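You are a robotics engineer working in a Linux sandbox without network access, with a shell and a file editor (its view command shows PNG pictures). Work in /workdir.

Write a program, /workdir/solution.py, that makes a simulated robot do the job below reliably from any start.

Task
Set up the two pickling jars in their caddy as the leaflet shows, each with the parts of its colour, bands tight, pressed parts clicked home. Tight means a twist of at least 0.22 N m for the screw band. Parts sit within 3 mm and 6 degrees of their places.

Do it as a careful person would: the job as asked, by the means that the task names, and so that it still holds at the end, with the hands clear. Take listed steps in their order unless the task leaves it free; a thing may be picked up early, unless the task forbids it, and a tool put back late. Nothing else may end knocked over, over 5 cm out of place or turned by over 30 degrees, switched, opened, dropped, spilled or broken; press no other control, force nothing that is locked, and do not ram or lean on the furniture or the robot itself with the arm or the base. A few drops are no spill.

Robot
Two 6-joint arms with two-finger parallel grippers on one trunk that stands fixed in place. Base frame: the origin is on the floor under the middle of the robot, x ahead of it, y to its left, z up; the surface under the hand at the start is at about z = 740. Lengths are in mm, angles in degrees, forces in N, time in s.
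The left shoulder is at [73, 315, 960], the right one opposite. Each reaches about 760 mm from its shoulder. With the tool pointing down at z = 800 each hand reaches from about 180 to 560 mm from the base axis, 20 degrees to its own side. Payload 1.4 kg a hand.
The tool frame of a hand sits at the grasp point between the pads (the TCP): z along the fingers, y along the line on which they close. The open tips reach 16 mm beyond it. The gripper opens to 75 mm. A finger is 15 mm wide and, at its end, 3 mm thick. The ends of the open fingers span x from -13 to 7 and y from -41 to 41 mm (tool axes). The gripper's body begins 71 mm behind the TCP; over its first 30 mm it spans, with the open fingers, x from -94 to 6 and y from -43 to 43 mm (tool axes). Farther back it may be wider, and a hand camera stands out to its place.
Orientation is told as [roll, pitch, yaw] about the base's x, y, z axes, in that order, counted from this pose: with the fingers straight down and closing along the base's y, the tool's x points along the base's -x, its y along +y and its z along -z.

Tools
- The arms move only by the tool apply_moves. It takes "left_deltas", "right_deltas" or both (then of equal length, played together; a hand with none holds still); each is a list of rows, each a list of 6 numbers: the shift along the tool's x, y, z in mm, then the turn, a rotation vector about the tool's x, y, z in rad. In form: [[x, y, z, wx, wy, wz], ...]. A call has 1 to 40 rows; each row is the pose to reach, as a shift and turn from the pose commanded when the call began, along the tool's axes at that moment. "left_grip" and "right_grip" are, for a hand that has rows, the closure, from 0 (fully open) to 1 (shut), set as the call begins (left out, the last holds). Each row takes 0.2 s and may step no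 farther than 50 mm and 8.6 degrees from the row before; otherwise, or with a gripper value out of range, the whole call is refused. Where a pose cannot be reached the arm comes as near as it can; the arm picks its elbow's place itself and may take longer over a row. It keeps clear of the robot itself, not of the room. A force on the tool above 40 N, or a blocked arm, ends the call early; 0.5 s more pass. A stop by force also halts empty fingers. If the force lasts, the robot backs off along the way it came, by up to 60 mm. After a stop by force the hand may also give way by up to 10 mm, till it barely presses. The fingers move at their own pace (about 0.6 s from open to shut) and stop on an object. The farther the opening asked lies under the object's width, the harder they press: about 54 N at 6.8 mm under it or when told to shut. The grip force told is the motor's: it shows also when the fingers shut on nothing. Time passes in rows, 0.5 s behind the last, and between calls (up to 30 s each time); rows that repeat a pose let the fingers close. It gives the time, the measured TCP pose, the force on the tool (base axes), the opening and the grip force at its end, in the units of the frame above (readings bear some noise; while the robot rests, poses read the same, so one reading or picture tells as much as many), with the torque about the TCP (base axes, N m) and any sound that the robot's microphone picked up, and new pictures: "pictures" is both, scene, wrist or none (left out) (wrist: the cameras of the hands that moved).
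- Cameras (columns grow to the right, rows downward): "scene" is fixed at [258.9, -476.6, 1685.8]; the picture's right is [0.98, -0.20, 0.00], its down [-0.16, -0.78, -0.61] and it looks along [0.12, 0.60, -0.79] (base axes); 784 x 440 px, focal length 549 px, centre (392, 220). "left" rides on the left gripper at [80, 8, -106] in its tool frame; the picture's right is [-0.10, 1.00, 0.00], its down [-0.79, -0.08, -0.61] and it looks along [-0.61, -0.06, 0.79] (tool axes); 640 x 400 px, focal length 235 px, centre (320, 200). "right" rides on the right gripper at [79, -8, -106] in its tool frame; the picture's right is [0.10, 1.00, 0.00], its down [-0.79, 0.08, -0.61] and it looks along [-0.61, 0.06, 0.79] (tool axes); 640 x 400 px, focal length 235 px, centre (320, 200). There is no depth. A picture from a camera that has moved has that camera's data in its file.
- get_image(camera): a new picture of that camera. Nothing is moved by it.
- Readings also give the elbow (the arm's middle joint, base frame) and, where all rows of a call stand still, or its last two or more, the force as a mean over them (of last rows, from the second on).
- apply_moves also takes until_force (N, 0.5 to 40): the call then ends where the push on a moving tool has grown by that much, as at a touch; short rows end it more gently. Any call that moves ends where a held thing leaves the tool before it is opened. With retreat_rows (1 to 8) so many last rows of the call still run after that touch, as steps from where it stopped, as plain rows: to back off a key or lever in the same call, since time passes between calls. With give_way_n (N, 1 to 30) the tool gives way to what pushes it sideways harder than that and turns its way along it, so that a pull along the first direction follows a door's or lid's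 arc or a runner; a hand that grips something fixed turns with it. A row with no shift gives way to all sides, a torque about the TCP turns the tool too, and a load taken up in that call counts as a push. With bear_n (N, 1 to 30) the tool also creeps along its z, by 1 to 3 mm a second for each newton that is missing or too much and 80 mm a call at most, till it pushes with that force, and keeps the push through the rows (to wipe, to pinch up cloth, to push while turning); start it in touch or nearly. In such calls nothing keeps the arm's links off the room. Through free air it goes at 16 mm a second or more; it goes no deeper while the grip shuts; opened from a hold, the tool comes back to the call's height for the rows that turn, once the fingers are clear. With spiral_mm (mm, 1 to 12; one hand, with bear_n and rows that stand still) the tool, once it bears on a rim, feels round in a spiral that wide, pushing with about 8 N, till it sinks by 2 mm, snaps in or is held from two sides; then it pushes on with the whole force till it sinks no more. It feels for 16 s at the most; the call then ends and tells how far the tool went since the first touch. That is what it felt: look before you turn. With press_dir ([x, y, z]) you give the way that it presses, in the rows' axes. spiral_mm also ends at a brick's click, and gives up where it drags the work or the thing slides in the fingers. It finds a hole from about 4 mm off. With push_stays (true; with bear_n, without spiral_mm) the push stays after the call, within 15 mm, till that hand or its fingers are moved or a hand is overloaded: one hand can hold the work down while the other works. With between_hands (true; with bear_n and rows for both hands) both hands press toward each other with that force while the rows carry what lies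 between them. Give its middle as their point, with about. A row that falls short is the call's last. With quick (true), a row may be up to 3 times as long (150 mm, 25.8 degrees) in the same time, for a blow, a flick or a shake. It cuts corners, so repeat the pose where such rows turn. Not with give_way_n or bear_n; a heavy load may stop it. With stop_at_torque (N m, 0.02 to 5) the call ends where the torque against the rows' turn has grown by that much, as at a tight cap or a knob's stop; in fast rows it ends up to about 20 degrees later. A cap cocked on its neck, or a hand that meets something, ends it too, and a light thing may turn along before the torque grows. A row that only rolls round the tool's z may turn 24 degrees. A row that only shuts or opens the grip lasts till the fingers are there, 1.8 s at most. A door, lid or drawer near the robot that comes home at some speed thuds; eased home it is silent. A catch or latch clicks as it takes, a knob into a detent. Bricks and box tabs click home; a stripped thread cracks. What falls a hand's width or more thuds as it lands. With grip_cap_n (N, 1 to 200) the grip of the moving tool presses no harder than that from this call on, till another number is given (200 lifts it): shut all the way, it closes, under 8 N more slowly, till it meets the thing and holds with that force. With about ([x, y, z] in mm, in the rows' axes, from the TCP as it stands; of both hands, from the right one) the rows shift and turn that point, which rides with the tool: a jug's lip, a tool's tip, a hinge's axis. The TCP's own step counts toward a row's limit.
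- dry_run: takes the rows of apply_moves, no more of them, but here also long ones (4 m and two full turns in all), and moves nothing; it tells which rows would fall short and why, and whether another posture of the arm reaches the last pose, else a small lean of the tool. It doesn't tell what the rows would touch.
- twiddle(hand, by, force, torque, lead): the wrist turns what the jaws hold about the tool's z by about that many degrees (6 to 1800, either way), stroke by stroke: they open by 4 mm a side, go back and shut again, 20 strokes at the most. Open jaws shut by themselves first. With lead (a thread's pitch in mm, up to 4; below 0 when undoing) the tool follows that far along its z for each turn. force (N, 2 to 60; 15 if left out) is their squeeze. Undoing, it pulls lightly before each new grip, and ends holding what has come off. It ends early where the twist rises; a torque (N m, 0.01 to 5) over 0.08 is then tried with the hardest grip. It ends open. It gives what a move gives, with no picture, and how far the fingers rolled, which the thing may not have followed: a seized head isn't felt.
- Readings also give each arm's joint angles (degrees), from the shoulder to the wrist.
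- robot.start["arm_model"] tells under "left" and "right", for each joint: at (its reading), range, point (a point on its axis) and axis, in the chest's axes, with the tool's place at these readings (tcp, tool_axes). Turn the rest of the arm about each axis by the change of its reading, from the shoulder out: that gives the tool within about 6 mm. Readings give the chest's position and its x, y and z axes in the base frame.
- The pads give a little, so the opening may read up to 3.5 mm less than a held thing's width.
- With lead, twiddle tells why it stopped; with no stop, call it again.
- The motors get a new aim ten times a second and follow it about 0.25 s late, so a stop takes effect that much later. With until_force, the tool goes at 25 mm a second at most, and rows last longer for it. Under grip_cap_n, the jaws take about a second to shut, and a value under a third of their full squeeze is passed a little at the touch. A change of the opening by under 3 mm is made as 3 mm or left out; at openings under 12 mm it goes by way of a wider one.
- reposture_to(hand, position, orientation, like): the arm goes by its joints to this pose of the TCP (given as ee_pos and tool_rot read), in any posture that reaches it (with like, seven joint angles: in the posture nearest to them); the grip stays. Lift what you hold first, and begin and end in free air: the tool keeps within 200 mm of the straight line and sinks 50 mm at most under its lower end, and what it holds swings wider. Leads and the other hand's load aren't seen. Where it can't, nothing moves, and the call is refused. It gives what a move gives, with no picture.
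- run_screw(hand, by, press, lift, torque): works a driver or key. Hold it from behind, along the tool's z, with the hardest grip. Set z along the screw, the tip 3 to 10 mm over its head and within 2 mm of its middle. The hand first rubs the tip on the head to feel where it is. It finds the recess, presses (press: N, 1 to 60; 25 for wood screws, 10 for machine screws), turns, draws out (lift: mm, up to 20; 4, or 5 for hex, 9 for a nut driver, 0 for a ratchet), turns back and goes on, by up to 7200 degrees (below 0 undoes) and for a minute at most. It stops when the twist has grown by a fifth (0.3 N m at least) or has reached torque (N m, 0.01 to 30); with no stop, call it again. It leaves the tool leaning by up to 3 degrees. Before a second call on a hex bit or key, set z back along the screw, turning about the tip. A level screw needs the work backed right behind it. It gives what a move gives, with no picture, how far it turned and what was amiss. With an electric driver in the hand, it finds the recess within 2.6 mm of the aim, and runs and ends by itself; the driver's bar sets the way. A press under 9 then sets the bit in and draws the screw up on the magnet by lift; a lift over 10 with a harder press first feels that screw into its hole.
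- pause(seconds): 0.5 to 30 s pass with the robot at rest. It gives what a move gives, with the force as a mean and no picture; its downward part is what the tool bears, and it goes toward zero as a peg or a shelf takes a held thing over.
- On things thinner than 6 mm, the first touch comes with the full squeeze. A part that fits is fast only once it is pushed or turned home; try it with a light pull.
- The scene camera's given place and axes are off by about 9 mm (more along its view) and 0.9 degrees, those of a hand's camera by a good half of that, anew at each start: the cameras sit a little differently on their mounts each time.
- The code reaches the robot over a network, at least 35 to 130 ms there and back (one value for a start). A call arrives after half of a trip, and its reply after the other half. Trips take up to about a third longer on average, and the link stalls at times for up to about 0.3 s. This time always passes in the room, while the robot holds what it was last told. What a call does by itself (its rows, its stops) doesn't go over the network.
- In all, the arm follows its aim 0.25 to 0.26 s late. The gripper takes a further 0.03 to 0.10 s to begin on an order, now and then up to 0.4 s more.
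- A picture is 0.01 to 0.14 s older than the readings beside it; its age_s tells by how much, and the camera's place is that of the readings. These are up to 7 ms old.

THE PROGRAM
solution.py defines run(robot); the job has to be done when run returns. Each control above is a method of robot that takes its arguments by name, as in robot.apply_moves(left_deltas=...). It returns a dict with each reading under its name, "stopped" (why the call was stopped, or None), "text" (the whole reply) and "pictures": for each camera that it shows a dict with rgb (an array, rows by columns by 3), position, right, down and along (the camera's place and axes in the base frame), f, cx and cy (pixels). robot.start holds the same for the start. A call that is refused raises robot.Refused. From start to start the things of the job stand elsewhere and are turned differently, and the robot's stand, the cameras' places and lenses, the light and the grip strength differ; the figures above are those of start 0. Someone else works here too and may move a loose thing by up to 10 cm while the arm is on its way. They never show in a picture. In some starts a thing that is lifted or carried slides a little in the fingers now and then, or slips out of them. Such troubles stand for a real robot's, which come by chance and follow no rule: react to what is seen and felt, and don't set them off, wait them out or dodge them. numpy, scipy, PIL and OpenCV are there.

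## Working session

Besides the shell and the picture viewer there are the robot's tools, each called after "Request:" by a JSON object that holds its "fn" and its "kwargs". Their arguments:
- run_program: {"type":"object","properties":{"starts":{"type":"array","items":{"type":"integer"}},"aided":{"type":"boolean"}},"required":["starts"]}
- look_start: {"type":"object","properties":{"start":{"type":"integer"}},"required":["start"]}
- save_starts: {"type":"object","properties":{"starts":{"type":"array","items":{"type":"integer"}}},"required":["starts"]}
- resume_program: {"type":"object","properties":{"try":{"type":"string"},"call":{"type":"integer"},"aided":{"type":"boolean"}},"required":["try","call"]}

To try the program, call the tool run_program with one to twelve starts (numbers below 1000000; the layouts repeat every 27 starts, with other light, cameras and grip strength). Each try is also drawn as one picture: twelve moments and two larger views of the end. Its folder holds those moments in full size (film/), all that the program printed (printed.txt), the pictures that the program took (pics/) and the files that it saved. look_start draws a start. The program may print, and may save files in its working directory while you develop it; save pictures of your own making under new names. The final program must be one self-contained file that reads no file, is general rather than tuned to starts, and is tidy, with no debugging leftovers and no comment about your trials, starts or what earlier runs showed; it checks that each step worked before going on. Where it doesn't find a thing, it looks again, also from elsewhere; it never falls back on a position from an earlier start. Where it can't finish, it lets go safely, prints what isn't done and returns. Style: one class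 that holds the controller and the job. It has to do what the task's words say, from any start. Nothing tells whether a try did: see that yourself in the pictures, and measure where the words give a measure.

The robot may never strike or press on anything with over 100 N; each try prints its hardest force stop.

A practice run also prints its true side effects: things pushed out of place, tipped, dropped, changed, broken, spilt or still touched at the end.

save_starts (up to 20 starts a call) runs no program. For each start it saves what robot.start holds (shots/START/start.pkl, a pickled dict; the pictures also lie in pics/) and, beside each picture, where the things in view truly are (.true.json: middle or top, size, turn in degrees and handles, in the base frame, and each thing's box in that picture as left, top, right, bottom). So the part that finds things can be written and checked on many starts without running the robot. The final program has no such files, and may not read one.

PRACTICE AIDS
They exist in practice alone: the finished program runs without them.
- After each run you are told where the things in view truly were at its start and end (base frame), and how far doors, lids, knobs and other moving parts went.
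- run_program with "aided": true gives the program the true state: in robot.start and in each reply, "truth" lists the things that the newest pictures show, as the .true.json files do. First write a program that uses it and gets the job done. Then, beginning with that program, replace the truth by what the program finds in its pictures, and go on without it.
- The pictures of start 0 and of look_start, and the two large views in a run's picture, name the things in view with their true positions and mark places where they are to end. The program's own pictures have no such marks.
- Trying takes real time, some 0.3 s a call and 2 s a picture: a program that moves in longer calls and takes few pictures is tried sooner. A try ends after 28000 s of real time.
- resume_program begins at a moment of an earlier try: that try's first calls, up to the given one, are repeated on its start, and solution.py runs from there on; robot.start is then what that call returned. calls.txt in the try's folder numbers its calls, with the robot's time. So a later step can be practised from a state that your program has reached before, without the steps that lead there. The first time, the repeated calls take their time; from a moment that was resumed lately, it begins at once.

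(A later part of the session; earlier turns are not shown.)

```bash
cd /workdir; cat src/c_vision.py
```

```text
# ---------------------------------------------------------------- pictures

# How far a pixel is of a colour, from its log red/green, log blue/green and log brightness,
# each counted from that of the table.
TINTS = {
    "table": lambda r, b, l: ramp(r, 0.06, 0.03) * ramp(b, 0.15, 0.08),
    "purple": lambda r, b, l: ramp(np.minimum(r, b), 0.1, 0.4),
    "orange": lambda r, b, l: ramp(np.minimum(r - 0.1, -b), 0.15, 0.45),
    "carrot": lambda r, b, l: ramp(r, 0.15, 0.35) * ramp(b, -0.05, -0.2),
    "cabbage": lambda r, b, l: ramp(r, 0.1, 0.3) * ramp(b, -0.05, 0.1),
    "brown": lambda r, b, l: ramp(r, 0.25, 0.45),
    "wood": lambda r, b, l: ramp(r, 0.1, 0.22) * ramp(r, 0.55, 0.45) * ramp(b, -0.1, -0.22),
    "white": lambda r, b, l: ramp(r, 0.02, 0.06) * ramp(r, 0.38, 0.3) * ramp(b, -0.19, -0.11) * ramp(l, -0.7, -0.4),
    "dark": lambda r, b, l: ramp(l, -0.6, -1.0) * ramp(r, 0.0, 0.05) * ramp(r, 0.4, 0.3),
    "metal": lambda r, b, l: ramp(r, 0.03, 0.11) * ramp(r, 0.45, 0.35) * ramp(abs(b), 0.3, 0.2),
}


def develop(view, green):
    """Gives a view its colour ratios, counted from the table's colour nearby; returns the table's mean colour."""
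    logs = np.log(cv2.GaussianBlur(view.rgb.astype(np.float32), (0, 0), 0.7) + 4)
    ratios = np.dstack([logs[..., 0] - logs[..., 1], logs[..., 2] - logs[..., 1], logs.mean(2)])
    lit = ~view.mask & (view.rgb[..., 1] > 24)
    greenest = min(np.percentile(ratios[..., 0] + ~lit, 3), green[0] + 0.05)
    table = lit & (ratios[..., 0] < greenest + 0.05) & (abs(ratios[..., 1] - green[1]) < 0.2)
    if table.sum() > 4000:
        green = np.median(ratios[table], axis=0)
    ratios -= green
    for _ in range(5):
        table = lit & (ratios[..., 0] < 0.035) & (abs(ratios[..., 1]) < 0.2)
        small = cv2.resize(np.dstack([ratios * table[..., None], table]).astype(np.float32), None,
                           fx=0.125, fy=0.125, interpolation=cv2.INTER_AREA)
        small = cv2.GaussianBlur(small, (0, 0), 2.5)
        ratios -= cv2.resize(small[..., :3] / (small[..., 3:] + 0.1), table.shape[::-1])
    view.ratios, view.tints = ratios.astype(np.float16), {}
    return green


def tint(view, colour):
    if colour not in view.tints:
        share = TINTS[colour](*np.moveaxis(view.ratios.astype(np.float32), 2, 0))
        view.tints[colour] = np.uint8(255 * share)
    return view.tints[colour]


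def project(view, P):
    return P[..., :2] / np.maximum(P[..., 2:], 5) * view.f + view.centre


def sample(image, uv):
    """Interpolated values at pixels given as rows x columns x 2; zero outside the image."""
    return cv2.remap(image, uv.astype(np.float32), None, cv2.INTER_LINEAR).astype(np.float32)


def in_sight(view, P, masked=True):
    """Which points, given in the camera's frame, lie in the picture and not behind the gripper."""
    uv = project(view, P)
    size = np.array(view.mask.shape[::-1])
    column, row = np.moveaxis(np.clip(uv, 0, size - 1).astype(int), -1, 0)
    return (P[..., 2] > 20) & ((uv > 4) & (uv < size - 5)).all(-1) & ~(view.mask[row, column] & masked)


def silhouette(view, pieces, A):
    """The pixels that convex pieces cover when their pose in the camera's frame is A."""
    image = np.zeros(view.mask.shape, np.uint8)
    for points, value in pieces:
        P = apply(A, points)
        if P[:, 2].max() > 20:
            uv = np.clip(project(view, P), -2000, 2000)
            outward = uv - uv.mean(0)
            hull = cv2.convexHull(np.int32(16 * uv - 8 * outward / (length(outward)[:, None] + 0.5)))
            cv2.fillConvexPoly(image, hull, value, shift=4)
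    return image


def grown(image, pixels):
    return cv2.dilate(np.uint8(image), np.ones((2 * pixels + 1,) * 2, np.uint8)) > 0


def gripper_mask(view, tool, opening):
    """The pixels that the gripper covers when its pose in the camera's frame is tool."""
    body = np.array(list(product((7, -94), (-45, 45), (-62, -100))) + list(product((-15,), (-35, 35), (-150,))))
    return grown(silhouette(view, finger_patches(opening) + [(body, 1)], tool), 3)


def pixel_rates(view, A, points, tangents):
    """Pixels and normals of outline points, and how far along the normals a step of the pose moves them."""
    P = apply(A, points)
    uv = project(view, P)
    along = project(view, P + 0.1 * tangents @ A[:3, :3].T) - uv
    normal = along[:, ::-1] * [1, -1] / (length(along)[:, None] + 1e-9)
    rate = np.c_[normal, -(normal * P[:, :2]).sum(1) / P[:, 2]] * view.f / P[:, 2:] @ A[:3, :3]
    return uv, normal, np.c_[rate, np.cross(points, rate)]


def colour_steps(share, uv, inward, reach):
    """Offsets along inward to where a colour begins, and how clearly it does."""
    offsets = np.arange(-reach, reach + 0.1, 0.5)
    profile = sample(share, uv[:, None] + np.arange(-reach - 3, reach + 3.1, 0.5)[:, None] * inward[:, None]) / 255
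    total = np.cumsum(profile, axis=1)
    rise = (total[:, 12:] - 2 * total[:, 6:-6] + total[:, :-12]) / 6
    best = (rise * np.exp(-0.5 * (offsets / reach) ** 2)).argmax(1)
    return offsets[best] + 0.25, ramp(rise[np.arange(len(best)), best], 0.15, 0.6)


def edge_steps(view, uv, normal, reach):
    """Offsets along normal to the nearest edge, and how clear it is."""
    offsets = np.arange(-reach - 1.5, reach + 1.6, 0.5)
    line = uv[:, None] + offsets[:, None] * normal[:, None]
    along = (normal[:, ::-1] * [1, -1])[:, None]
    profile = np.sqrt(sum(sample(view.rgb, line + k * along) for k in (-1, 0, 1)) / 3 + 2)
    slope = profile[:, 4:] + profile[:, 3:-1] - profile[:, 1:-3] - profile[:, :-4]
    grey = slope.mean(-1, keepdims=True)
    strength = np.sqrt(grey[..., 0] ** 2 + 4 * ((slope - grey) ** 2).mean(-1)) / 2
    before, here, after, offsets = strength[:, :-2], strength[:, 1:-1], strength[:, 2:], offsets[3:-3]
    score = ((here >= before) & (here >= after)) * np.minimum(here, 1.5) * np.exp(-0.5 * (offsets / (0.6 * reach)) ** 2)
    best = np.arange(len(uv)), score.argmax(1)
    fine = (before - after)[best] / np.minimum((before - 2 * here + after)[best], -1e-6) / 4
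    return offsets[best[1]] + np.clip(fine, -0.25, 0.25), (score[best] > 0) * ramp(here[best], 0.25, 0.85)


def on_edges(view, P, tangents):
    """How clearly each outline point, given in the camera's frame, lies on an edge of the picture."""
    if len(P) == 0:
        return np.zeros(0)
    offsets, clear = edge_steps(view, *pixel_rates(view, np.eye(4), P, tangents)[:2], 1.5)
    return clear * (abs(offsets) < 0.8)


def sides(view, pieces, A, points, tangents):
    """For outline points, the sign of the normal that leads into the silhouette; zero off its border."""
    uv, normal, _ = pixel_rates(view, A, points, tangents)
    cover = sample(255 * silhouette(view, pieces, A), uv[:, None] + [[1.5], [-1.5]] * normal[:, None])
    return np.round((cover[:, 0] - cover[:, 1]) / 255)


def edges(view, form, A):
    """Points and tangents of the edges that a shape may show; glass shows its silhouette alone."""
    eye = inverse(A)[:3, 3]
    spacing = 3.5 * length(eye - form.middle) / view.f
    points, tangents = outline(form.solids, form.lines, eye, spacing)
    if form.glass:
        more, along = outline(form.glass, [], eye, spacing)
        border = sides(view, patches(form.glass), A, more, along) != 0
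        return np.vstack([points, more[border]]), np.vstack([tangents, along[border]])
    return points, tangents


def fit(view, form, colour, A, expected, covariance, visible, coarse=True):
    """Fits a shape to the picture, from the pose A on and held toward the expected one.

    A coarse fit goes by the colour first, and is left out where the nearest edges would do as well.
    Gives the pose, the quadratic form of its fit there, the share of the outline that lies on
    edges and the share that has the right colour inside; None if too little of it is in sight.
    """
    points = np.vstack([piece for piece, _ in form.tinted])[::7]
    points = points[in_sight(view, apply(A, points), False)]
    if len(points) == 0:
        return None
    rates = pixel_rates(view, A, points, np.cross(points - form.middle, inverse(A)[:3, 3]) / 1e4)[2]
    reach = min(3 * np.sqrt((rates @ covariance * rates).sum(1).mean()), 16) * coarse
    if coarse and reach < 3:
        return None
    reaches = [round(r) for r in (reach, reach * 0.6, reach * 0.35, 3.0) if 3 <= r <= reach] + [2.0, 1.5, 1.5]
    for turn, reach in enumerate(reaches):
        if turn == 0 or reach == 2:
            points, tangents = edges(view, form, A)
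            seen = visible(points, A)
            if seen.sum() < 12:
                return None
            points, tangents = points[seen], tangents[seen]
            side = sides(view, form.tinted, A, points, tangents) * (points[:, 2] > form.clear_above)
        uv, normal, rates = pixel_rates(view, A, points, tangents)
        if reach > 2:
            offsets, clear = colour_steps(tint(view, colour), uv, side[:, None] * normal, reach)
            offsets = offsets * side
        else:
            offsets, clear = edge_steps(view, uv, normal, reach)
        done, step = pose_to_step(inverse(expected) @ A), np.zeros(6)
        for scale in (reach, reach / 2, reach / 3):
            weight = clear / (1 + ((offsets - rates @ step) / scale) ** 2) / (0.4 * reach) ** 2
            H, b = rates.T * weight @ rates, rates.T @ (weight * offsets)
            step = covariance @ np.linalg.solve(np.eye(6) + H @ covariance, b + H @ done) - done
        A = A @ step_to_pose(step)
    inner = (uv + 2 * side[:, None] * normal)[side != 0]
    coloured, bare = (sample(tint(view, c), inner[None]).mean() / 255 for c in (colour, "table")) if len(inner) > 5 else (1, 0)
    support = np.mean(clear * (abs(offsets - rates @ step) < 0.8))
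    damping = np.linalg.inv(np.eye(6) + H @ doubt(0.1 + length(A[:3, 3]) / 1200, 0.3 + 20 / form.bound))
    return Record(A=A, H=damping @ H, b=damping @ (b - H @ step), count=len(points), coloured=coloured,
                  support=support, merit=support - 0.35 - 0.6 * max(0.5 - max(coloured, 0.35 * (1 - bare)), 0))


def misfit(fitted, expected, covariance):
    """How unlikely a fit is, in squared spreads, for a pose that was expected with this covariance."""
    offset = pose_to_step(inverse(fitted.A) @ expected)
    pull = fitted.b - fitted.H @ offset
    cost = offset @ fitted.H @ offset - 2 * fitted.b @ offset
    return cost - pull @ covariance @ np.linalg.solve(np.eye(6) + fitted.H @ covariance, pull)


def on_plane(view, camera, uv, height):
    way = (uv - view.centre) / view.f @ camera[:3, :2].T + camera[:3, 2]
    return camera[:3, 3] + way * (height - camera[2, 3]) / np.minimum(way[..., 2:], -1e-3)


def sightings(view, camera, form, colour, stances, ignored):
    """Poses on the table at which a shape, in one of its stances, covers a patch of its colour."""
    patches = np.uint8((tint(view, colour) > 127) & ~ignored)
    count, labels, boxes, centres = cv2.connectedComponentsWithStats(patches)
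    found = []
    for label in range(1, count):
        left, top, width, height, area = boxes[label]
        height_of_middle = TABLE + apply(stances[0], form.middle[None])[0, 2]
        spot = on_plane(view, camera, centres[label], height_of_middle)
        size = 2 * form.bound * view.f / max(apply(inverse(camera), spot[None])[0, 2], 20)
        if area < 25 or length(spot - camera[:3, 3]) > 750 or not 0.3 * size < np.hypot(width, height) < 2.4 * size:
            continue
        corner = np.maximum([left, top] - np.int32(size / 2), 0)
        window = np.s_[corner[1]:top + height + int(size / 2), corner[0]:left + width + int(size / 2)]
        part = Record(f=view.f, centre=view.centre - corner, mask=ignored[window])
        patch, tried = labels[window] == label, []
        if tint(view, "table")[window][grown(patch, 5) & ~grown(patch, 2)].mean() < 60:
            continue
        for stance in stances:
            place = spot * [1, 1, 0] + TABLE * UP
            for _ in range(3):
                pose = frame(place) @ stance
                whole = silhouette(part, form.tinted, inverse(camera) @ pose) > 0
                cover = whole & ~part.mask
                if not cover.any():
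                    break
                middle = np.argwhere(cover).mean(0)[::-1]
                place = place + spot - on_plane(part, camera, middle, height_of_middle)
            else:
                hit = (cover & patch).sum()
                overlap = hit / (cover.sum() + area - hit)
                framed = in_sight(view, apply(inverse(camera) @ pose, corners(form)), False)
                shown = cover.sum() / whole.sum() * framed.mean()
                tried.append(Record(view=view, camera=camera, pose=pose, overlap=overlap, shown=shown, area=area))
        best = max(tried, key=lambda t: t.overlap, default=None)
        if best and best.overlap > 0.3 and best.shown > 0.5:
            best.pixels = np.nonzero(labels == label)
            found.append(best)
    return found
```

```bash
cd /workdir; cat src/d_hand.py; sed -n 1,300p src/e_model.py
```

```text
# ---------------------------------------------------------------- the hand

PAD = np.array([-1.0, 0.0, 9.0])
TIP = np.array([-1.0, 0.0, 16.0])
HOOK = np.array([-5.0, 0.0, 13.0])
OPEN = 75.0
# Balls that fill the hand, as x, y, z and radius; a finger's y is counted from the face of its pad.
FINGER_BALLS = np.array([
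    [4, 1.5, 14, 2], [3, 2.5, 7, 3], [2, 3.5, -2, 4], [1, 4.5, -12, 5], [-2, 8, -27, 8], [-6, 11, -44, 12],
    [-7, 13, -62, 14], [-6, 1.5, 13, 2], [-10, 2, 6, 2.5], [-17, 2.5, -2, 3], [-25, 3, -11, 3.5], [-33, 4, -20, 4],
    [-44, 5, -32, 5], [-58, 5, -45, 6], [-75, 5, -55, 7], [-88, 4, -62, 6], [-25, 8, -40, 9], [-35, 10, -60, 12],
    [-58, 8, -62, 9]])
BODY_BALLS = np.array([[x, y, -86, 18] for x in (-10, -44, -78) for y in (-29, 0, 29)] + [
    [-44, 0, -122, 38], [-44, 0, -166, 42], [87, 0, -115, 25], [55, 0, -135, 18], [20, 0, -140, 18]])
ARM_RADII = np.array([45, 40, 40])


def hand_balls(opening):
    finger = FINGER_BALLS + [0, opening / 2, 0, 0]
    return np.vstack([finger, finger * [1, -1, 1, 1], BODY_BALLS])


def arm_balls(poses):
    """Centres of balls round the wrist and the forearm."""
    elbow, wrist = poses[..., 2, :3, 3], poses[..., 3, :3, 3]
    return np.stack([wrist, 0.7 * wrist + 0.3 * elbow, 0.4 * wrist + 0.6 * elbow], axis=-2)


def hand_pose(point, yaw, pitch):
    """The tool's pose with the pads at a point; below zero, pitch swings the fingers ahead."""
    return frame(point, spin(2, yaw) @ spin(1, pitch) @ DOWN) @ frame(-PAD)


def lean(tool):
    """A tool's pitch in degrees."""
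    return np.degrees(np.arctan2(tool[..., 2, 0], -tool[..., 2, 2]))


def rolled(tools, angles):
    """Tools turned about their pads so that one finger sinks and the other rises."""
    pads = apply(tools, PAD[None])[..., 0, :]
    turns = np.cross(tools[..., :3, 1], UP) * angles[..., None]
    return frame(pads, Rotation.from_rotvec(turns.reshape(-1, 3)).as_matrix().reshape(turns.shape + (3,))) @ frame(-pads) @ tools


def raised(T, height):
    return frame(np.multiply.outer(height, UP)) @ T


def joint_margin(geometry, q):
    return np.minimum(q - geometry.limits[:, 0], geometry.limits[:, 1] - q).min(-1)


def trunk_gap(geometry, q, balls):
    """How far the hand stays from the zone that the robot keeps clear round its trunk."""
    P = apply(tool_at(geometry, q), balls[:, :3])
    return (np.minimum(*(length(P - np.clip(P, *box)) for box in TRUNK)) - balls[:, 3]).min(-1) - 32


def paced(geometry, postures, speed):
    """Rows of postures along a path, with a soft start and end, at a speed in mm a row."""
    postures = np.array(postures)
    turns = np.degrees(abs(np.diff(postures, axis=0)))
    shifts = length(np.diff(tool_at(geometry, postures)[:, :3, 3], axis=0))
    way = np.r_[0, np.cumsum(np.max([turns.max(1) / 3, turns.sum(1) / 7, shifts / speed], axis=0) + 1e-6)]
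    count = int(way[-1] + min(way[-1], 2) + 1)
    steps = np.minimum(np.minimum(np.arange(1, count + 1), np.arange(count, 0, -1)), 3)
    return np.column_stack([np.interp(np.cumsum(steps) * way[-1] / steps.sum(), way, q) for q in postures.T])


def subdivided(geometry, start, commands):
    """The commands within the joints' limits, with rows put in where a step would be too long."""
    commands = np.clip(np.vstack([start, commands]), *geometry.limits.T)
    tools = tool_at(geometry, commands)
    steps = pose_to_step(inverse(tools[:-1]) @ tools[1:])
    counts = 1 + np.maximum(length(steps[:, :3]) / 47, length(steps[:, 3:]) / 0.14).astype(int)
    return np.vstack([np.linspace(a, b, count + 1)[1:] for a, b, count in zip(commands, commands[1:], counts)])

# ---------------------------------------------------------------- the job

SIDES = ("left", "right")
COLOURS = ("purple", "orange")
STACK = ("jar", "weight", "lid", "band", "grommet", "airlock", "bell", "cap")
PICKLES = {"purple": "cabbage", "orange": "carrot"}
PLAIN = {"caddy": "brown", "weight": "white", "bell": "white", "band": "metal",
         "tamper": "wood", "holder": "wood", "block": "wood"}
MAP = np.stack(np.meshgrid(np.arange(100, 1200, 10.0), np.arange(-1000, 1000, 10.0), TABLE, indexing="ij"), -1)[:, :, 0]


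# How a part is held: its width, the lowest height of the fingertips, the squeeze, its weight, the best lean of the
# fingers with its leeway, and the most roll, in degrees. Where it goes: on what and how high; how far above that place it
# meets the mouth, below which height it stays in when let go, and at which it is let go or rests under the given push.
# How it lies: the height of its widest section, and the tilts at which it can rest, the usual one first.
COLUMNS = "width floor squeeze weight lean leeway roll on height depth stays rest push waist tilts".split()
PARTS = {kind: Record(**dict(zip(COLUMNS, row))) for kind, row in {
    "jar": (50, 91, 200, 3.8, -10, 25, 0, "caddy", 10, 24, 2.8, 0, 2, 50, (0,)),
    "weight": (13.6, 15, 30, 0.4, -20, 10, 10, "jar", 73.3, 29, 4.3, 1.5, 0, 5, (0, 90, 128)),
    "lid": (23.8, 9, 40, 0, -10, 25, 0, "jar", 97, 5, 2.8, 0, 6, 6, (0, 141, 180)),
    "band": (58, 2.5, 40, 0, -5, 20, 0, "jar", 92.3, 12, 9.2, 6.2, 4, 7, (0, 90, 180)),
    "grommet": (22, 9.5, 6, 0, -10, 20, 20, "lid", 10.5, 7.5, 3, 2, 6, 12.5, (0, 56, 90, 180)),
    "airlock": (33, 30, 30, 0, -10, 20, 0, "grommet", 2.5, 14.5, 11.5, 5, 0, 38, (90, 180)),
    "bell": (22, 24, 15, 0, -10, 25, 30, "airlock", 26, 34, 22, 11.5, 0, 17, (0, 90, 180)),
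    "cap": (39, 2.5, 30, 0, -10, 20, 0, "airlock", 49, 11, 8, 1, 4, 6, (0, 90, 180)),
    "tamper": (22, 83, 30, 0.2, -20, 25, 0, "caddy", 10, 24, 2.8, 0, 2, 89, (0, 90))}.items()}
CLICKING = ("grommet", "airlock", "cap")
FASTENED = CLICKING + ("band",)
LOOSE = ("weight", "bell")
TIGHT = 0.37
MOST_LEAD = np.radians(10)
RELAY, HOPELESS = 5, 60
INNER_VIEWS = [(280, 300, 950, -25, 3), (300, 110, 950, -5, 0), (450, 120, 980, -35, -20), (440, 310, 980, -5, -15)]
OUTER_VIEWS = [(470, 500, 980, 10, -18), (300, 500, 950, 35, 0)]


def ancestors(thing):
    return [thing] + ancestors(thing.parent) if hasattr(thing, "kind") else []


def title(thing):
    return f"{thing.jar} {thing.kind}" if thing.jar else thing.kind


def tilt(pose):
    return np.degrees(np.arccos(np.clip(pose[2, 2], -1, 1)))


def pad_height(thing, pitch):
    """How high above a part's foot the pads take it: to fit it, or to set it upright."""
    part, tips = PARTS[thing.kind], 7 * (abs(np.cos(pitch)) + abs(np.sin(pitch)))
    if not thing.righting:
        return part.floor + tips
    return np.where(np.cos(pitch) > 0, np.maximum(part.waist, 2.5 + tips), np.minimum(part.waist, thing.form.height - 2.5 - tips))


def standing(yaw=0.0):
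    return frame(R=spin(2, yaw))


def resting(kind, tilt, yaws):
    """Poses of a thing on the plane z = 0, its middle above the origin and its top tipped toward each yaw."""
    form, angle = SHAPES[kind], np.radians(tilt)
    height = max((s.r * np.sin(angle) + (form.height / 2 - s.z) * np.cos(angle)).max() for s in form.hull)
    return list(frame(height * UP, spin(2, np.asarray(yaws)) @ spin(1, angle)) @ frame(-form.middle))


def stances(kind, upset=False):
    """The poses in which a thing may lie on the table: as it is laid out or, after a fall, all."""
    turns, tilts = SHAPES[kind].turns, PARTS[kind].tilts[:None if upset else 1] if kind in PARTS else (0,)
    return [pose for tilt in tilts for pose in resting(kind, tilt, np.radians(
        np.arange(0, 360 / turns, 7.5) if turns else np.arange(0, 360, 15 if tilt % 180 else 360)))]


class Mishap(Exception):
    """A move did not go as planned."""


class DeadEnd(Mishap):
    """Trying the same again would not help."""


class Pickler:
    """The controller and the job."""

    def __init__(self, robot):
        self.robot = robot
        self.covariance = np.zeros((0, 0))
        self.nodes, self.chance = [], np.random.default_rng(0)
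        self.arms = [self.new_arm(side, robot.start) for side in SIDES]
        self.things = [self.new_thing(kind, colour) for kind in STACK for colour in COLOURS]
        self.caddy, self.tamper, self.holder = (self.new_thing(kind) for kind in ("caddy", "tamper", "holder"))
        self.things += [self.caddy, self.tamper, self.holder, self.new_thing("block"), self.new_thing("block")]
        self.stand_tamper()
        self.leaflet, self.active, self.order = None, self.arms[0], []
        self.table = np.zeros(MAP.shape[:2], bool)
        self.table_edges = np.zeros((0, 3))

    # ------------------------------------------------------------ the model and its filter

    def new_slot(self, covariance):
        size = len(self.covariance)
        self.covariance = np.pad(self.covariance, (0, len(covariance)))
        self.covariance[size:, size:] = covariance
        return slice(size, size + len(covariance))

    def new_node(self, parent, local, covariance, **rest):
        slot = self.new_slot(covariance)
        self.nodes.append(Record(parent=parent, local=local, slot=slot, loose=np.zeros((6, 6)), **rest))
        return self.nodes[-1]

    def new_thing(self, kind, colour=None):
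        shade = PICKLES[colour] if kind == "jar" else PLAIN.get(kind, colour)
        return self.new_node(None, frame(), np.zeros((6, 6)), kind=kind, jar=colour, shade=shade, form=SHAPES[kind],
                             known=False, sought=False, upset=False, seen=None, misses=0, snags=0, fast=False, done=False,
                             righting=False, threaded=False, width=0, clearest=0, faces=np.zeros(4))

    def new_arm(self, side, start):
        geometry = arm_geometry(start["arm_model"][side], np.round(start["chest position"]))
        foot = geometry.points[0]
        base = self.new_node(None, frame(foot), doubt((15, 6, 6), (0.4, 0.8, 0.01)))
        arm = Record(side=side, geometry=geometry, base=base, errors=np.zeros(JOINT_DOUBT.shape), held=None,
                     slot=self.new_slot(np.diag(JOINT_DOUBT.ravel() ** 2)), slack=np.zeros(6), load=np.zeros(3),
                     outward=np.sign(foot[1]), opening=start[side + "_gripper_width"], astray=True, out=False,
                     green=np.array([0.0, -0.18, 4.7]), shut=False, goal=np.zeros(6), shunned=[], taken_at=None)
        arm.q = arm.command = self.joints_read(arm, start)
        arm.present = arm.q, arm.slack
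        picture = start["pictures"][side]
        axes = Rotation.from_matrix(np.c_[picture["right"], picture["down"], picture["along"]]).as_matrix()
        mount = inverse(tool_at(geometry, arm.q)) @ frame(picture["position"], axes)
        arm.camera = self.new_node(arm, mount, doubt(5, 0.5))
        arm.fingers = self.new_node(arm, frame(), np.zeros((6, 6)), kind="fingers", form=SHAPES["fingers"], shade="dark")
        return arm

    @staticmethod
    def joints_read(arm, reply):
        """The joint readings, sharpened by the finer reading of the tool's position."""
        q = arm.geometry.sign * (np.radians(reply[arm.side + "_joint angles"])[JOINTS] - REST)
        poses = links(arm.geometry, q)
        rates = np.cross(joint_axes(poses), poses[6, :3, 3] - poses[:6, :3, 3])
        return q + rates @ np.linalg.solve(rates.T @ rates + 2e4 * np.eye(3), reply[arm.side + "_ee_pos"] - poses[6, :3, 3])

    def locate(self, node):
        """A node's pose in the base frame, and how the filter's state moves it. An arm stands for its tool."""
        if node is None:
            return np.eye(4), np.zeros((6, len(self.covariance)))
        if hasattr(node, "geometry"):
            T, rates = self.locate(node.base)
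            terms = error_terms(node.geometry, node.q, node.load, node.slack)
            poses = T @ frame(-node.geometry.points[0]) @ links(node.geometry, node.q + (terms * node.errors).sum(0))
            axes = joint_axes(poses)
            screws = np.c_[np.cross(poses[:6, :3, 3], axes), axes].T
            rates[:, node.slot] = (screws[:, None] * terms).reshape(6, -1)
            return poses[6], rates
        T, rates = self.locate(node.parent)
        T = T @ node.local
        rates[:, node.slot] = adjoint(T)
        return T, rates

    def pose(self, node):
        if node is None or hasattr(node, "geometry"):
            return self.locate(node)[0]
        return self.pose(node.parent) @ node.local

    def middle(self, thing):
        return apply(self.pose(thing), thing.form.middle[None])[0]

    def relative(self, origin, node):
        (A, origin_rates), (B, rates) = self.locate(origin), self.locate(node)
        return inverse(A) @ B, adjoint(inverse(B)) @ (rates - origin_rates)

    def attach(self, thing, parent, local, covariance, loose=np.zeros((6, 6))):
        """Starts a thing's estimate anew, at a pose in its parent's frame; loose is how it may shift unnoticed."""
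        thing.parent, thing.local, thing.loose, thing.known, thing.misses = parent, local, loose, True, 0
        self.covariance[thing.slot], self.covariance[:, thing.slot] = 0, 0
        self.covariance[thing.slot, thing.slot] = covariance

    def stand_tamper(self):
        self.attach(self.tamper, self.holder, frame(HOLDER_FLOOR * UP), doubt((0.7, 0.7, 0.3), (1.5, 1.5, 0)))
        self.tamper.known, self.tamper.upset = self.holder.known, False

    def put_on_table(self, thing, pose, shift, turn):
        axes = np.kron(np.eye(2), pose[:3, :3])
        turns = bool(thing.form.turns or abs(pose[2, 2]) < 0.95)
        self.attach(thing, None, pose, axes.T @ doubt((shift, shift, 0.1), (0.1, 0.1, turn * turns)) @ axes,
                    axes.T @ doubt((3, 3, 0), (0, 0, turns * min(200 / thing.form.radius, 8))) @ axes)

    def assume(self, arm, q, slack):
        """Takes a new posture; the drift of the joints fades with the way gone."""
        keep = np.exp(-abs(q - arm.q).sum() / np.radians(25) - 0.03)
        drift = np.arange(6, 12) + arm.slot.start
        arm.q, arm.slack = q, slack
        arm.errors[1] *= keep
        self.covariance[drift] *= keep
        self.covariance[:, drift] *= keep
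        self.covariance[drift, drift] += (1 - keep ** 2) * JOINT_DOUBT[1] ** 2

    def correct(self, origin, node, fitted):
        """The iterated update of the filter by a pose that was fitted to a picture."""
        H, b, total = fitted.H, fitted.b, np.zeros(len(self.covariance))
        for _ in range(3):
            A, rates = self.relative(origin, node)
            gain = self.covariance @ rates.T @ np.linalg.inv(np.eye(6) + H @ rates @ self.covariance @ rates.T)
            change = gain @ (b - H @ (pose_to_step(inverse(fitted.A) @ A) - rates @ total)) - total
            total += change
            steps = step_to_pose(np.array([change[other.slot] for other in self.nodes]))
            for other, step in zip(self.nodes, steps):
                other.local = other.local @ step
            for arm in self.arms:
                arm.errors += change[arm.slot].reshape(JOINT_DOUBT.shape)
            if abs(change).max() < 0.5:
                break
        self.covariance -= gain @ H @ rates @ self.covariance
        self.covariance = (self.covariance + self.covariance.T) / 2

    # ------------------------------------------------------------ seeing

    def new_view(self, arm, picture):
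        view = Record(arm=arm, q=arm.q, slack=arm.slack, opening=arm.opening, rgb=picture["rgb"], f=picture["f"],
                      centre=np.array([picture["cx"], picture["cy"]]) - 0.5, mask=np.zeros(picture["rgb"].shape[:2], bool))
        view.mask = gripper_mask(view, inverse(arm.camera.local), view.opening)
        arm.green = develop(view, arm.green)
        return view

    def recall(self, view):
        """Puts the arm of the model where it stood for a picture, and gives the camera's pose."""
        if view.arm.q is not view.q:
            self.assume(view.arm, view.q, view.slack)
        return self.pose(view.arm.camera)

    def visible(self, view, thing, points, A, absent=None):
        """Which points of a thing neither the gripper nor any known thing hides, but for the absent one."""
        P = apply(A, points)
        if thing.kind == "fingers":
            return in_sight(view, P, False) & (points[:, 2] > -45)
        at_tool = apply(view.arm.camera.local, P)
        between = (abs(at_tool[:, 1]) < view.opening / 2 + 1) & (length(at_tool) < 60)
        seen = in_sight(view, P, ~between)
        camera = self.pose(view.arm.camera)
        for other in self.things:
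            if other.known and other is not absent and seen.any():
                B = inverse(A) if other is thing else inverse(self.pose(other)) @ camera
                seen[seen] = ~hidden(other.form, apply(B, P[seen]), B[:3, 3])
        return seen

    def shown_edges(self, view, things, absent=None):
        """Points and tangents, in the camera's frame, of those edges of things that are in sight."""
        found = []
        for thing in things:
            A = self.relative(view.arm.camera, thing)[0]
            points, tangents = edges(view, thing.form, A)
            found.append(np.c_[apply(A, points), tangents @ A[:3, :3].T][self.visible(view, thing, points, A, absent)])
        return np.hsplit(np.vstack(found), 2)

    def observe(self, view, thing, start=None, thorough=False, least=0.0):
        """Fits a thing to a picture and learns from it. True if it's there, False if not, None if out of sight."""
        expected, rates = self.relative(view.arm.camera, thing)
        spread, loose = rates @ self.covariance @ rates.T, thing.loose * (4 if thorough else 1)
        mistakable = thing.shade in COLOURS and thing.parent and not (thing.done or thing.fast)
        if mistakable:
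            backdrop, tangents = self.shown_edges(view, ancestors(self.seat_of(thing)[0])[:2], thing)
            marks = on_edges(view, backdrop, tangents)

        def trial(A, covariance, coarse):
            fitted = fit(view, thing.form, thing.shade, A, expected, covariance,
                         lambda points, A: self.visible(view, thing, points, A), coarse)
            if fitted and mistakable:
                behind = hidden(thing.form, apply(inverse(fitted.A), backdrop), inverse(fitted.A)[:3, 3])
                fitted.merit -= 2 * max(marks[behind].sum() / (behind.sum() + 6) - 0.3, 0)
            return fitted

        def scattered(A, covariance, count):
            return A @ step_to_pose(self.chance.multivariate_normal(np.zeros(6), covariance, count, check_valid="ignore"))

        best, start = None, expected if start is None else start
        trials = [(start, spread, False), (start, spread, True)] + [(start, spread + loose, True)] * bool(loose.any())
        for A, covariance, coarse in trials + [(A, spread + loose, True) for A in scattered(start, spread + loose, 16) if thorough]:
            fitted, margin = trial(A, covariance, coarse), 0.03 if covariance is spread or not thing.parent else 0.14
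            if fitted and (not best or fitted.merit > best.merit + margin and (fitted.count > 40 or covariance is spread)):
                best = fitted
            if best and best.merit > 0.45 + 0.1 * thorough:
                break
        if thing.kind == "jar" and not thing.done and best and best.count > 150 and best.support < 0.62:
            rival, wide = best, doubt(4, (2.5, 2.5, 5))
            for share in (1, 0.25, 0.06):
                rivals = [trial(A, spread + wide, share == 1 and k % 2) for k, A in enumerate(scattered(rival.A, share * wide, 36))]
                rival = max(filter(None, [rival] + rivals), key=lambda fitted: fitted.merit)
            if rival.merit > best.merit + 0.1 and rival.support > 0.5:
                best, loose = rival, loose + wide
        thing.fitted = best
        if not best or best.merit < least - 0.08 * (thing.parent in self.arms):
            return False if best else None
        if misfit(best, expected, spread) > 25:
            self.covariance[thing.slot, thing.slot] += loose
        self.correct(view.arm.camera, thing, best)
        if thing.kind == "jar":
            self.read_label(view, thing)
        return True
```

```bash
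cd /workdir; sed -n 301,560p src/e_model.py
```

```text
    def observe_all(self, view):
        """Fits the things that appear large enough, the largest first, and notes which were seen."""
        camera = self.recall(view)
        for thing in self.things:
            thing.seen, thing.size = None, thing.form.bound * view.f / length(self.pose(thing)[:3, 3] - camera[:3, 3])
        for thing in sorted(self.things, key=lambda thing: -thing.size):
            if thing.known and thing.size > 7 and not (thing.done and thing.kind in LOOSE):
                thing.seen = self.observe(view, thing)

    def distrust(self, arm, factor):
        """Takes into the filter that an arm's joints may have drifted more than usual."""
        drift = np.arange(6, 12) + arm.slot.start
        self.covariance[drift, drift] += (factor * JOINT_DOUBT[1]) ** 2

    def refit_stack(self, view, jar):
        """Searches for a jar and the parts on it as one body, if together they fit the picture badly."""
        parts = [thing for thing in self.things if jar in ancestors(thing) and (thing.done or thing.fast) and thing.kind not in LOOSE]
        P, tangents = self.shown_edges(view, parts)
        marks = on_edges(view, P, tangents)
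        if len(parts) < 2 or len(P) < 100 or marks.mean() > 0.6:
            return
        shifts = self.chance.normal(0, (2, 2, 1), (200, 3)) @ self.pose(view.arm.camera)[:3, :3]
        scores = [on_edges(view, P + shift, tangents).mean() for shift in shifts]
        if max(scores) > marks.mean() + 0.05:
            self.covariance[jar.slot, jar.slot] += doubt((1.5, 1.5, 0.5), (0, 0, 1))
            self.distrust(view.arm, 4)
            start = frame(shifts[np.argmax(scores)]) @ self.relative(view.arm.camera, parts[-1])[0]
            self.correct(view.arm.camera, parts[-1], Record(A=start, H=np.linalg.inv(doubt(0.7, 30)), b=np.zeros(6)))
            for thing in parts[::-1] * 2:
                thing.seen = self.observe(view, thing)

    def read_label(self, view, jar):
        """Gathers for each face of a jar how surely it shows the label, a band lighter than the strips beside it."""
        A = self.relative(view.arm.camera, jar)[0]
        spots = LABEL + np.array([[[x, 0, z] for x in np.linspace(-16, 16, 13)] for z in range(-20, 21, 4)])
        for face in range(4):
            eye = inverse(A @ standing(face * np.pi / 2))[:3, 3] - LABEL
            points = spots @ spin(2, face * np.pi / 2).T
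            seen = self.visible(view, jar, points.reshape(-1, 3), A).reshape(11, -1)[1::2].all(0)
            if -eye[1] > 0.3 * length(eye) and seen.sum() > 3:
                light = np.log(sample(view.rgb, project(view, apply(A, points[:, seen])))[..., 1:] + 4).mean(-1)
                contrast = np.minimum(np.median(light[2:5] - light[:3], 1), np.median(light[6:9] - light[8:], 1)).max()
                weight = seen.mean() * ramp(jar.fitted.support, 0.35, 0.6)
                jar.faces[face] = np.clip(jar.faces[face] + weight * np.clip((contrast - 0.27) / 0.12, -1, 2), -4, 4)

    def face_label(self, jar):
        """Turns a jar's frame to its likeliest label, and tells whether that is sure."""
        best = jar.faces.argmax()
        turn = adjoint(standing(best * np.pi / 2))
        jar.local, jar.faces = jar.local @ standing(best * np.pi / 2), np.roll(jar.faces, -best)
        jar.loose = turn.T @ jar.loose @ turn
        self.covariance[jar.slot] = turn.T @ self.covariance[jar.slot]
        self.covariance[:, jar.slot] = self.covariance[:, jar.slot] @ turn
        return jar.faces[0] - jar.faces[1:].max() > 1.4

    def covered(self, view, camera, shade):
        """The pixels taken by the gripper, by known things, and by surroundings that may look like this shade."""
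        image = np.zeros(view.mask.shape, np.uint8)
        for thing in self.things:
            if thing.known:
                image |= silhouette(view, patches(thing.form.hull), inverse(camera) @ self.pose(thing))
        if shade in ("white", "metal", "wood"):
            image |= silhouette(view, [(np.vstack([LEAFLET, LEAFLET * [1, 1, 0]]), 1)], inverse(camera) @ self.leaflet)
        if shade in ("white", "metal"):
            image |= self.on_table(on_plane(view, camera, np.dstack(np.indices(image.shape)[::-1]), TABLE)) < 0
        return grown(image, 2) | view.mask

    def find_caddy(self, views):
        """Finds the caddy in pictures of cameras that may still be far off, and sets those right by it."""
        caddy, found = self.caddy, []
        for view in views:
            found += sightings(view, self.recall(view), caddy.form, caddy.shade, stances("caddy"), view.mask)
        found = sorted((s for s in found if s.overlap > 0.65), key=lambda s: -s.overlap * s.shown ** 2)
        for s in found:
            s.pose = inverse(s.camera) @ s.pose
        for s in found:
            pose = self.recall(s.view) @ s.pose
            ways = [s.pose, s.pose @ standing(np.pi)]
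            if not caddy.known:
                votes = [sum(sample(tint(s.view, colour), project(s.view, apply(A, np.array(list(product(
                    x + np.arange(-20, 21, 5), TAG_Y + np.arange(-20, 21, 4), [34])))))[None]).mean()
                    * (colour == "purple") for colour, x in POCKETS.items()) for A in ways]
                if max(votes) > 25:
                    start = ways[np.argmax(votes)]
                    pose = self.recall(s.view) @ start
                    self.put_on_table(caddy, frame([*pose[:2, 3], TABLE], spin(2, heading(pose[:3, 0]))), 40, 10)
                    caddy.known = bool(self.observe(s.view, caddy, start))
            elif length(pose[:2, 3] - caddy.local[:2, 3]) < 90:
                self.observe(s.view, caddy, ways[int(pose[:3, 0] @ caddy.local[:3, 0] < 0)])

    def map_table(self, views):
        """Marks where the table was seen, and takes the outline of that."""
        for view in views:
            P = apply(inverse(self.recall(view)), MAP)
            green = sample(tint(view, "table"), project(view, P)) > 200
            self.table |= green & in_sight(view, P) & (length(P) < 1000)
        solid_part = cv2.morphologyEx(np.uint8(self.table), cv2.MORPH_OPEN, np.ones((5, 5), np.uint8), borderValue=0)
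        _, labels, boxes, _ = cv2.connectedComponentsWithStats(np.uint8(grown(solid_part, 3)))
        if len(boxes) > 1:
            cells = np.float32(MAP[solid_part * labels == 1 + boxes[1:, 4].argmax()][:, :2])
            box = cv2.boxPoints(cv2.minAreaRect(cells)).astype(float)
            middles = (box + np.roll(box, 1, axis=0)) / 2
            normals = (middles - box.mean(0)) / length(middles - box.mean(0))[:, None]
            self.table_edges = np.c_[normals, (normals * middles).sum(1)]

    def on_table(self, points):
        """How far points lie inside the table's outline."""
        return (self.table_edges[:, 2] - points[..., :2] @ self.table_edges[:, :2].T).min(-1)

    def find_leaflet(self, views):
        """Searches the pose at which the leaflet's margin is white, with no white just beyond it."""
        across, up = LEAFLET[0] - LEAFLET[1], LEAFLET[2] - LEAFLET[1]

        def border(inset):
            u, v = np.array([(a, b) for a, b in product(np.linspace(0, 1, 9), np.linspace(0, 1, 5))
                             if a in (0, 1) or b == 0]).T[:, :, None]
            return (LEAFLET[1] + u * across + v * up
                    + inset * ((1 - 2 * u) * across / length(across) + (1 - 2 * v) * up / length(up)))

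        cameras = [inverse(self.recall(view)) for view in views]
        best, spans = np.array([750, self.pose(self.caddy)[1, 3], 0]), np.array([300, 360, 0.6])
        for count, gap in ((25, 30), (9, 14), (9, 8), (9, 5)):
            grid = best + spans * np.array(list(product(np.linspace(-1, 1, count), repeat=3)))
            poses = frame(np.c_[grid[:, :2], np.full(len(grid), TABLE)], spin(2, grid[:, 2]))
            score = np.zeros(len(grid))
            for sign in (1, -1):
                points = apply(poses, border(sign * gap)).astype(np.float32)
                for view, camera in zip(views, cameras):
                    P = apply(camera.astype(np.float32), points)
                    score += sign * (in_sight(view, P) * (sample(tint(view, "white"), project(view, P)) - 100)).sum(1)
            best, spans = grid[score.argmax()], spans * 3 / (count - 1)
        self.leaflet = poses[score.argmax()]

    def find(self, wanted, views, least=0.0):
        """Looks for things on the table; each goes to the spot at which most pictures show its shape."""
        groups = {(thing.kind, thing.shade, thing.upset): [] for thing in wanted}
        for view in views:
            camera = self.recall(view)
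            covers = {shade: self.covered(view, camera, shade) for shade in {thing.shade for thing in wanted}}
            for (kind, shade, upset), found in groups.items():
                form = SHAPES["stand" if kind == "holder" and self.tamper.parent is self.holder else kind]
                found += sightings(view, camera, form, shade, stances(kind, upset), covers[shade])
        choices = []
        for key, found in groups.items():
            for s in found:
                s.spot = apply(s.pose, SHAPES[key[0]].middle[None])[0]
                s.worth = (s.overlap - 0.3) ** 2 * s.shown * min(s.area / 200, 1)
            choices += [(s.overlap > 0.6, sum(t.worth for t in found if length(t.spot - s.spot) < 15) + s.worth, key, s)
                        for s in found if (s.overlap > 0.6 or key[0] in ("airlock", "band")) and self.on_table(s.spot) > 0]
        for *_, key, s in sorted(choices, key=lambda choice: choice[:2], reverse=True):
            thing = next((t for t in wanted if not t.known and (t.kind, t.shade, t.upset) == key), None)
            room = self.room(np.vstack([s.spot, apply(s.pose, corners(SHAPES[key[0]]))]), [t for t in self.things if t.known])
            if (thing and room[0] > 6 and room.min() > -4
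                    and self.covered(s.view, self.recall(s.view), None)[s.pixels].mean() < 0.4):
                before, thing.faces = thing.local if thing.local[2, 3] else s.pose, np.zeros(4)
                if thing is self.caddy and s.pose[:3, 0] @ before[:3, 0] < 0:
                    s.pose = s.pose @ standing(np.pi)
                self.put_on_table(thing, s.pose, 5, 8)
                faint = s.overlap < 0.6 and thing.kind == "band"
                if self.observe(s.view, thing, inverse(s.camera) @ s.pose, least=max(least, 0.2 * faint)):
                    self.mark(thing, True)
                else:
                    thing.known, thing.local = False, before

    def find_anew(self, view, thing):
        """Searches a picture afresh for a part that fits it badly; it keeps its pose unless another fits well."""
        faces, misses, thing.known = thing.faces, thing.misses, False
        self.find([thing], [view], max(thing.fitted.merit + 0.12, 0.18))
        if thing.known:
            thing.seen = True
        else:
            thing.faces, thing.misses, thing.known = faces, misses, True

    def room(self, points, things, within=90.0):
        """The distance of points from the nearest of these things, up to a limit."""
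        result = np.full(points.shape[:-1], within)
        for thing in things:
            T = self.pose(thing)
            near = length(points - apply(T, thing.form.middle[None])[0]) < thing.form.bound + within
            if near.any():
                result[near] = np.minimum(result[near], distance(thing.form, apply(inverse(T), points[near])))
        return result

    def missing(self):
        return [thing for thing in self.things if not thing.known and thing.parent is None]

    def mark(self, thing, known):
        """Notes a thing as found or as lost, with all that sits on it."""
        for other in self.things:
            if thing in ancestors(other):
                other.known, other.sought = known, False

    def lose(self, thing):
        """Notes that a part has fallen, somewhere below the place where it was."""
        self.put_on_table(thing, frame([*self.middle(thing)[:2], TABLE]), 5, 5)
        thing.known, thing.sought, thing.upset, thing.fast, thing.threaded = False, False, True, False, False

    @staticmethod
    def suspect_fall(thing):
        """Allows from now on that a part on the table may lie otherwise than it was laid out."""
        thing.upset |= thing.parent is None and thing.kind not in ("jar", "caddy")

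    def confirm(self, view, thing):
        """Searches a picture thoroughly for a thing that it didn't show at once; gives it up after repeated misses."""
        if thing.seen and thing.parent in self.arms:
            thing.clearest = max(thing.clearest, thing.fitted.merit)
            if thing.fitted.merit < thing.clearest - 0.25:
                self.observe(view, thing, thorough=True)
        if thing.known and thing.seen is False:
            thing.seen = self.observe(view, thing, thorough=True)
            thing.misses = 0 if thing.seen else thing.misses + 1
            if thing.misses > 2 and thing.parent is None:
                self.mark(thing, False)
            elif thing.misses > 2 and thing.parent not in self.arms and not (thing.fast or thing.done or thing.threaded):
                self.lose(thing)
        return thing.known and thing.seen is not False

    def follow_changes(self, view):
        """Gives up the places of things that a picture doesn't show there, and looks for all that is missing."""
        camera = self.recall(view)
        for thing in self.things:
            if thing.seen:
                thing.misses = 0
            elif thing.seen is False and thing.parent is None and thing.fitted.count > 30:
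                place = (silhouette(view, thing.form.tinted, inverse(camera) @ thing.local) > 0) & ~view.mask
                bare = place.sum() > 40 and tint(view, "table")[place].mean() > 150
                thing.misses += 3 if bare else thing.size > 25 and thing.fitted.coloured < 0.4
                self.mark(thing, thing.misses < 3)
            if (thing.known and thing.seen is not None and thing.parent is None and thing.kind in PARTS
                    and thing.fitted.count > 80 and thing.fitted.support < 0.5):
                self.find_anew(view, thing)
        if self.missing():
            self.find(self.missing(), [view])

    def make_sense(self, views):
        """Builds the model from the pictures of the survey."""
        for view in views:
            self.observe(view, view.arm.fingers, thorough=True, least=0.48)
        for view in views:
            view.mask = gripper_mask(view, inverse(view.arm.camera.local), view.opening)
        self.find_caddy(views)
        if not self.caddy.known:
            return
        self.map_table(views)
        self.find_leaflet(views)
        for coloured in (False, False, True, True):
            wanted = [thing for thing in self.missing() if coloured or thing.shade not in COLOURS]
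            if wanted:
                self.find(wanted, views)
                for view in views:
                    self.observe_all(view)
        self.table[:] = False
        self.map_table(views)
        self.find_leaflet(views)
```

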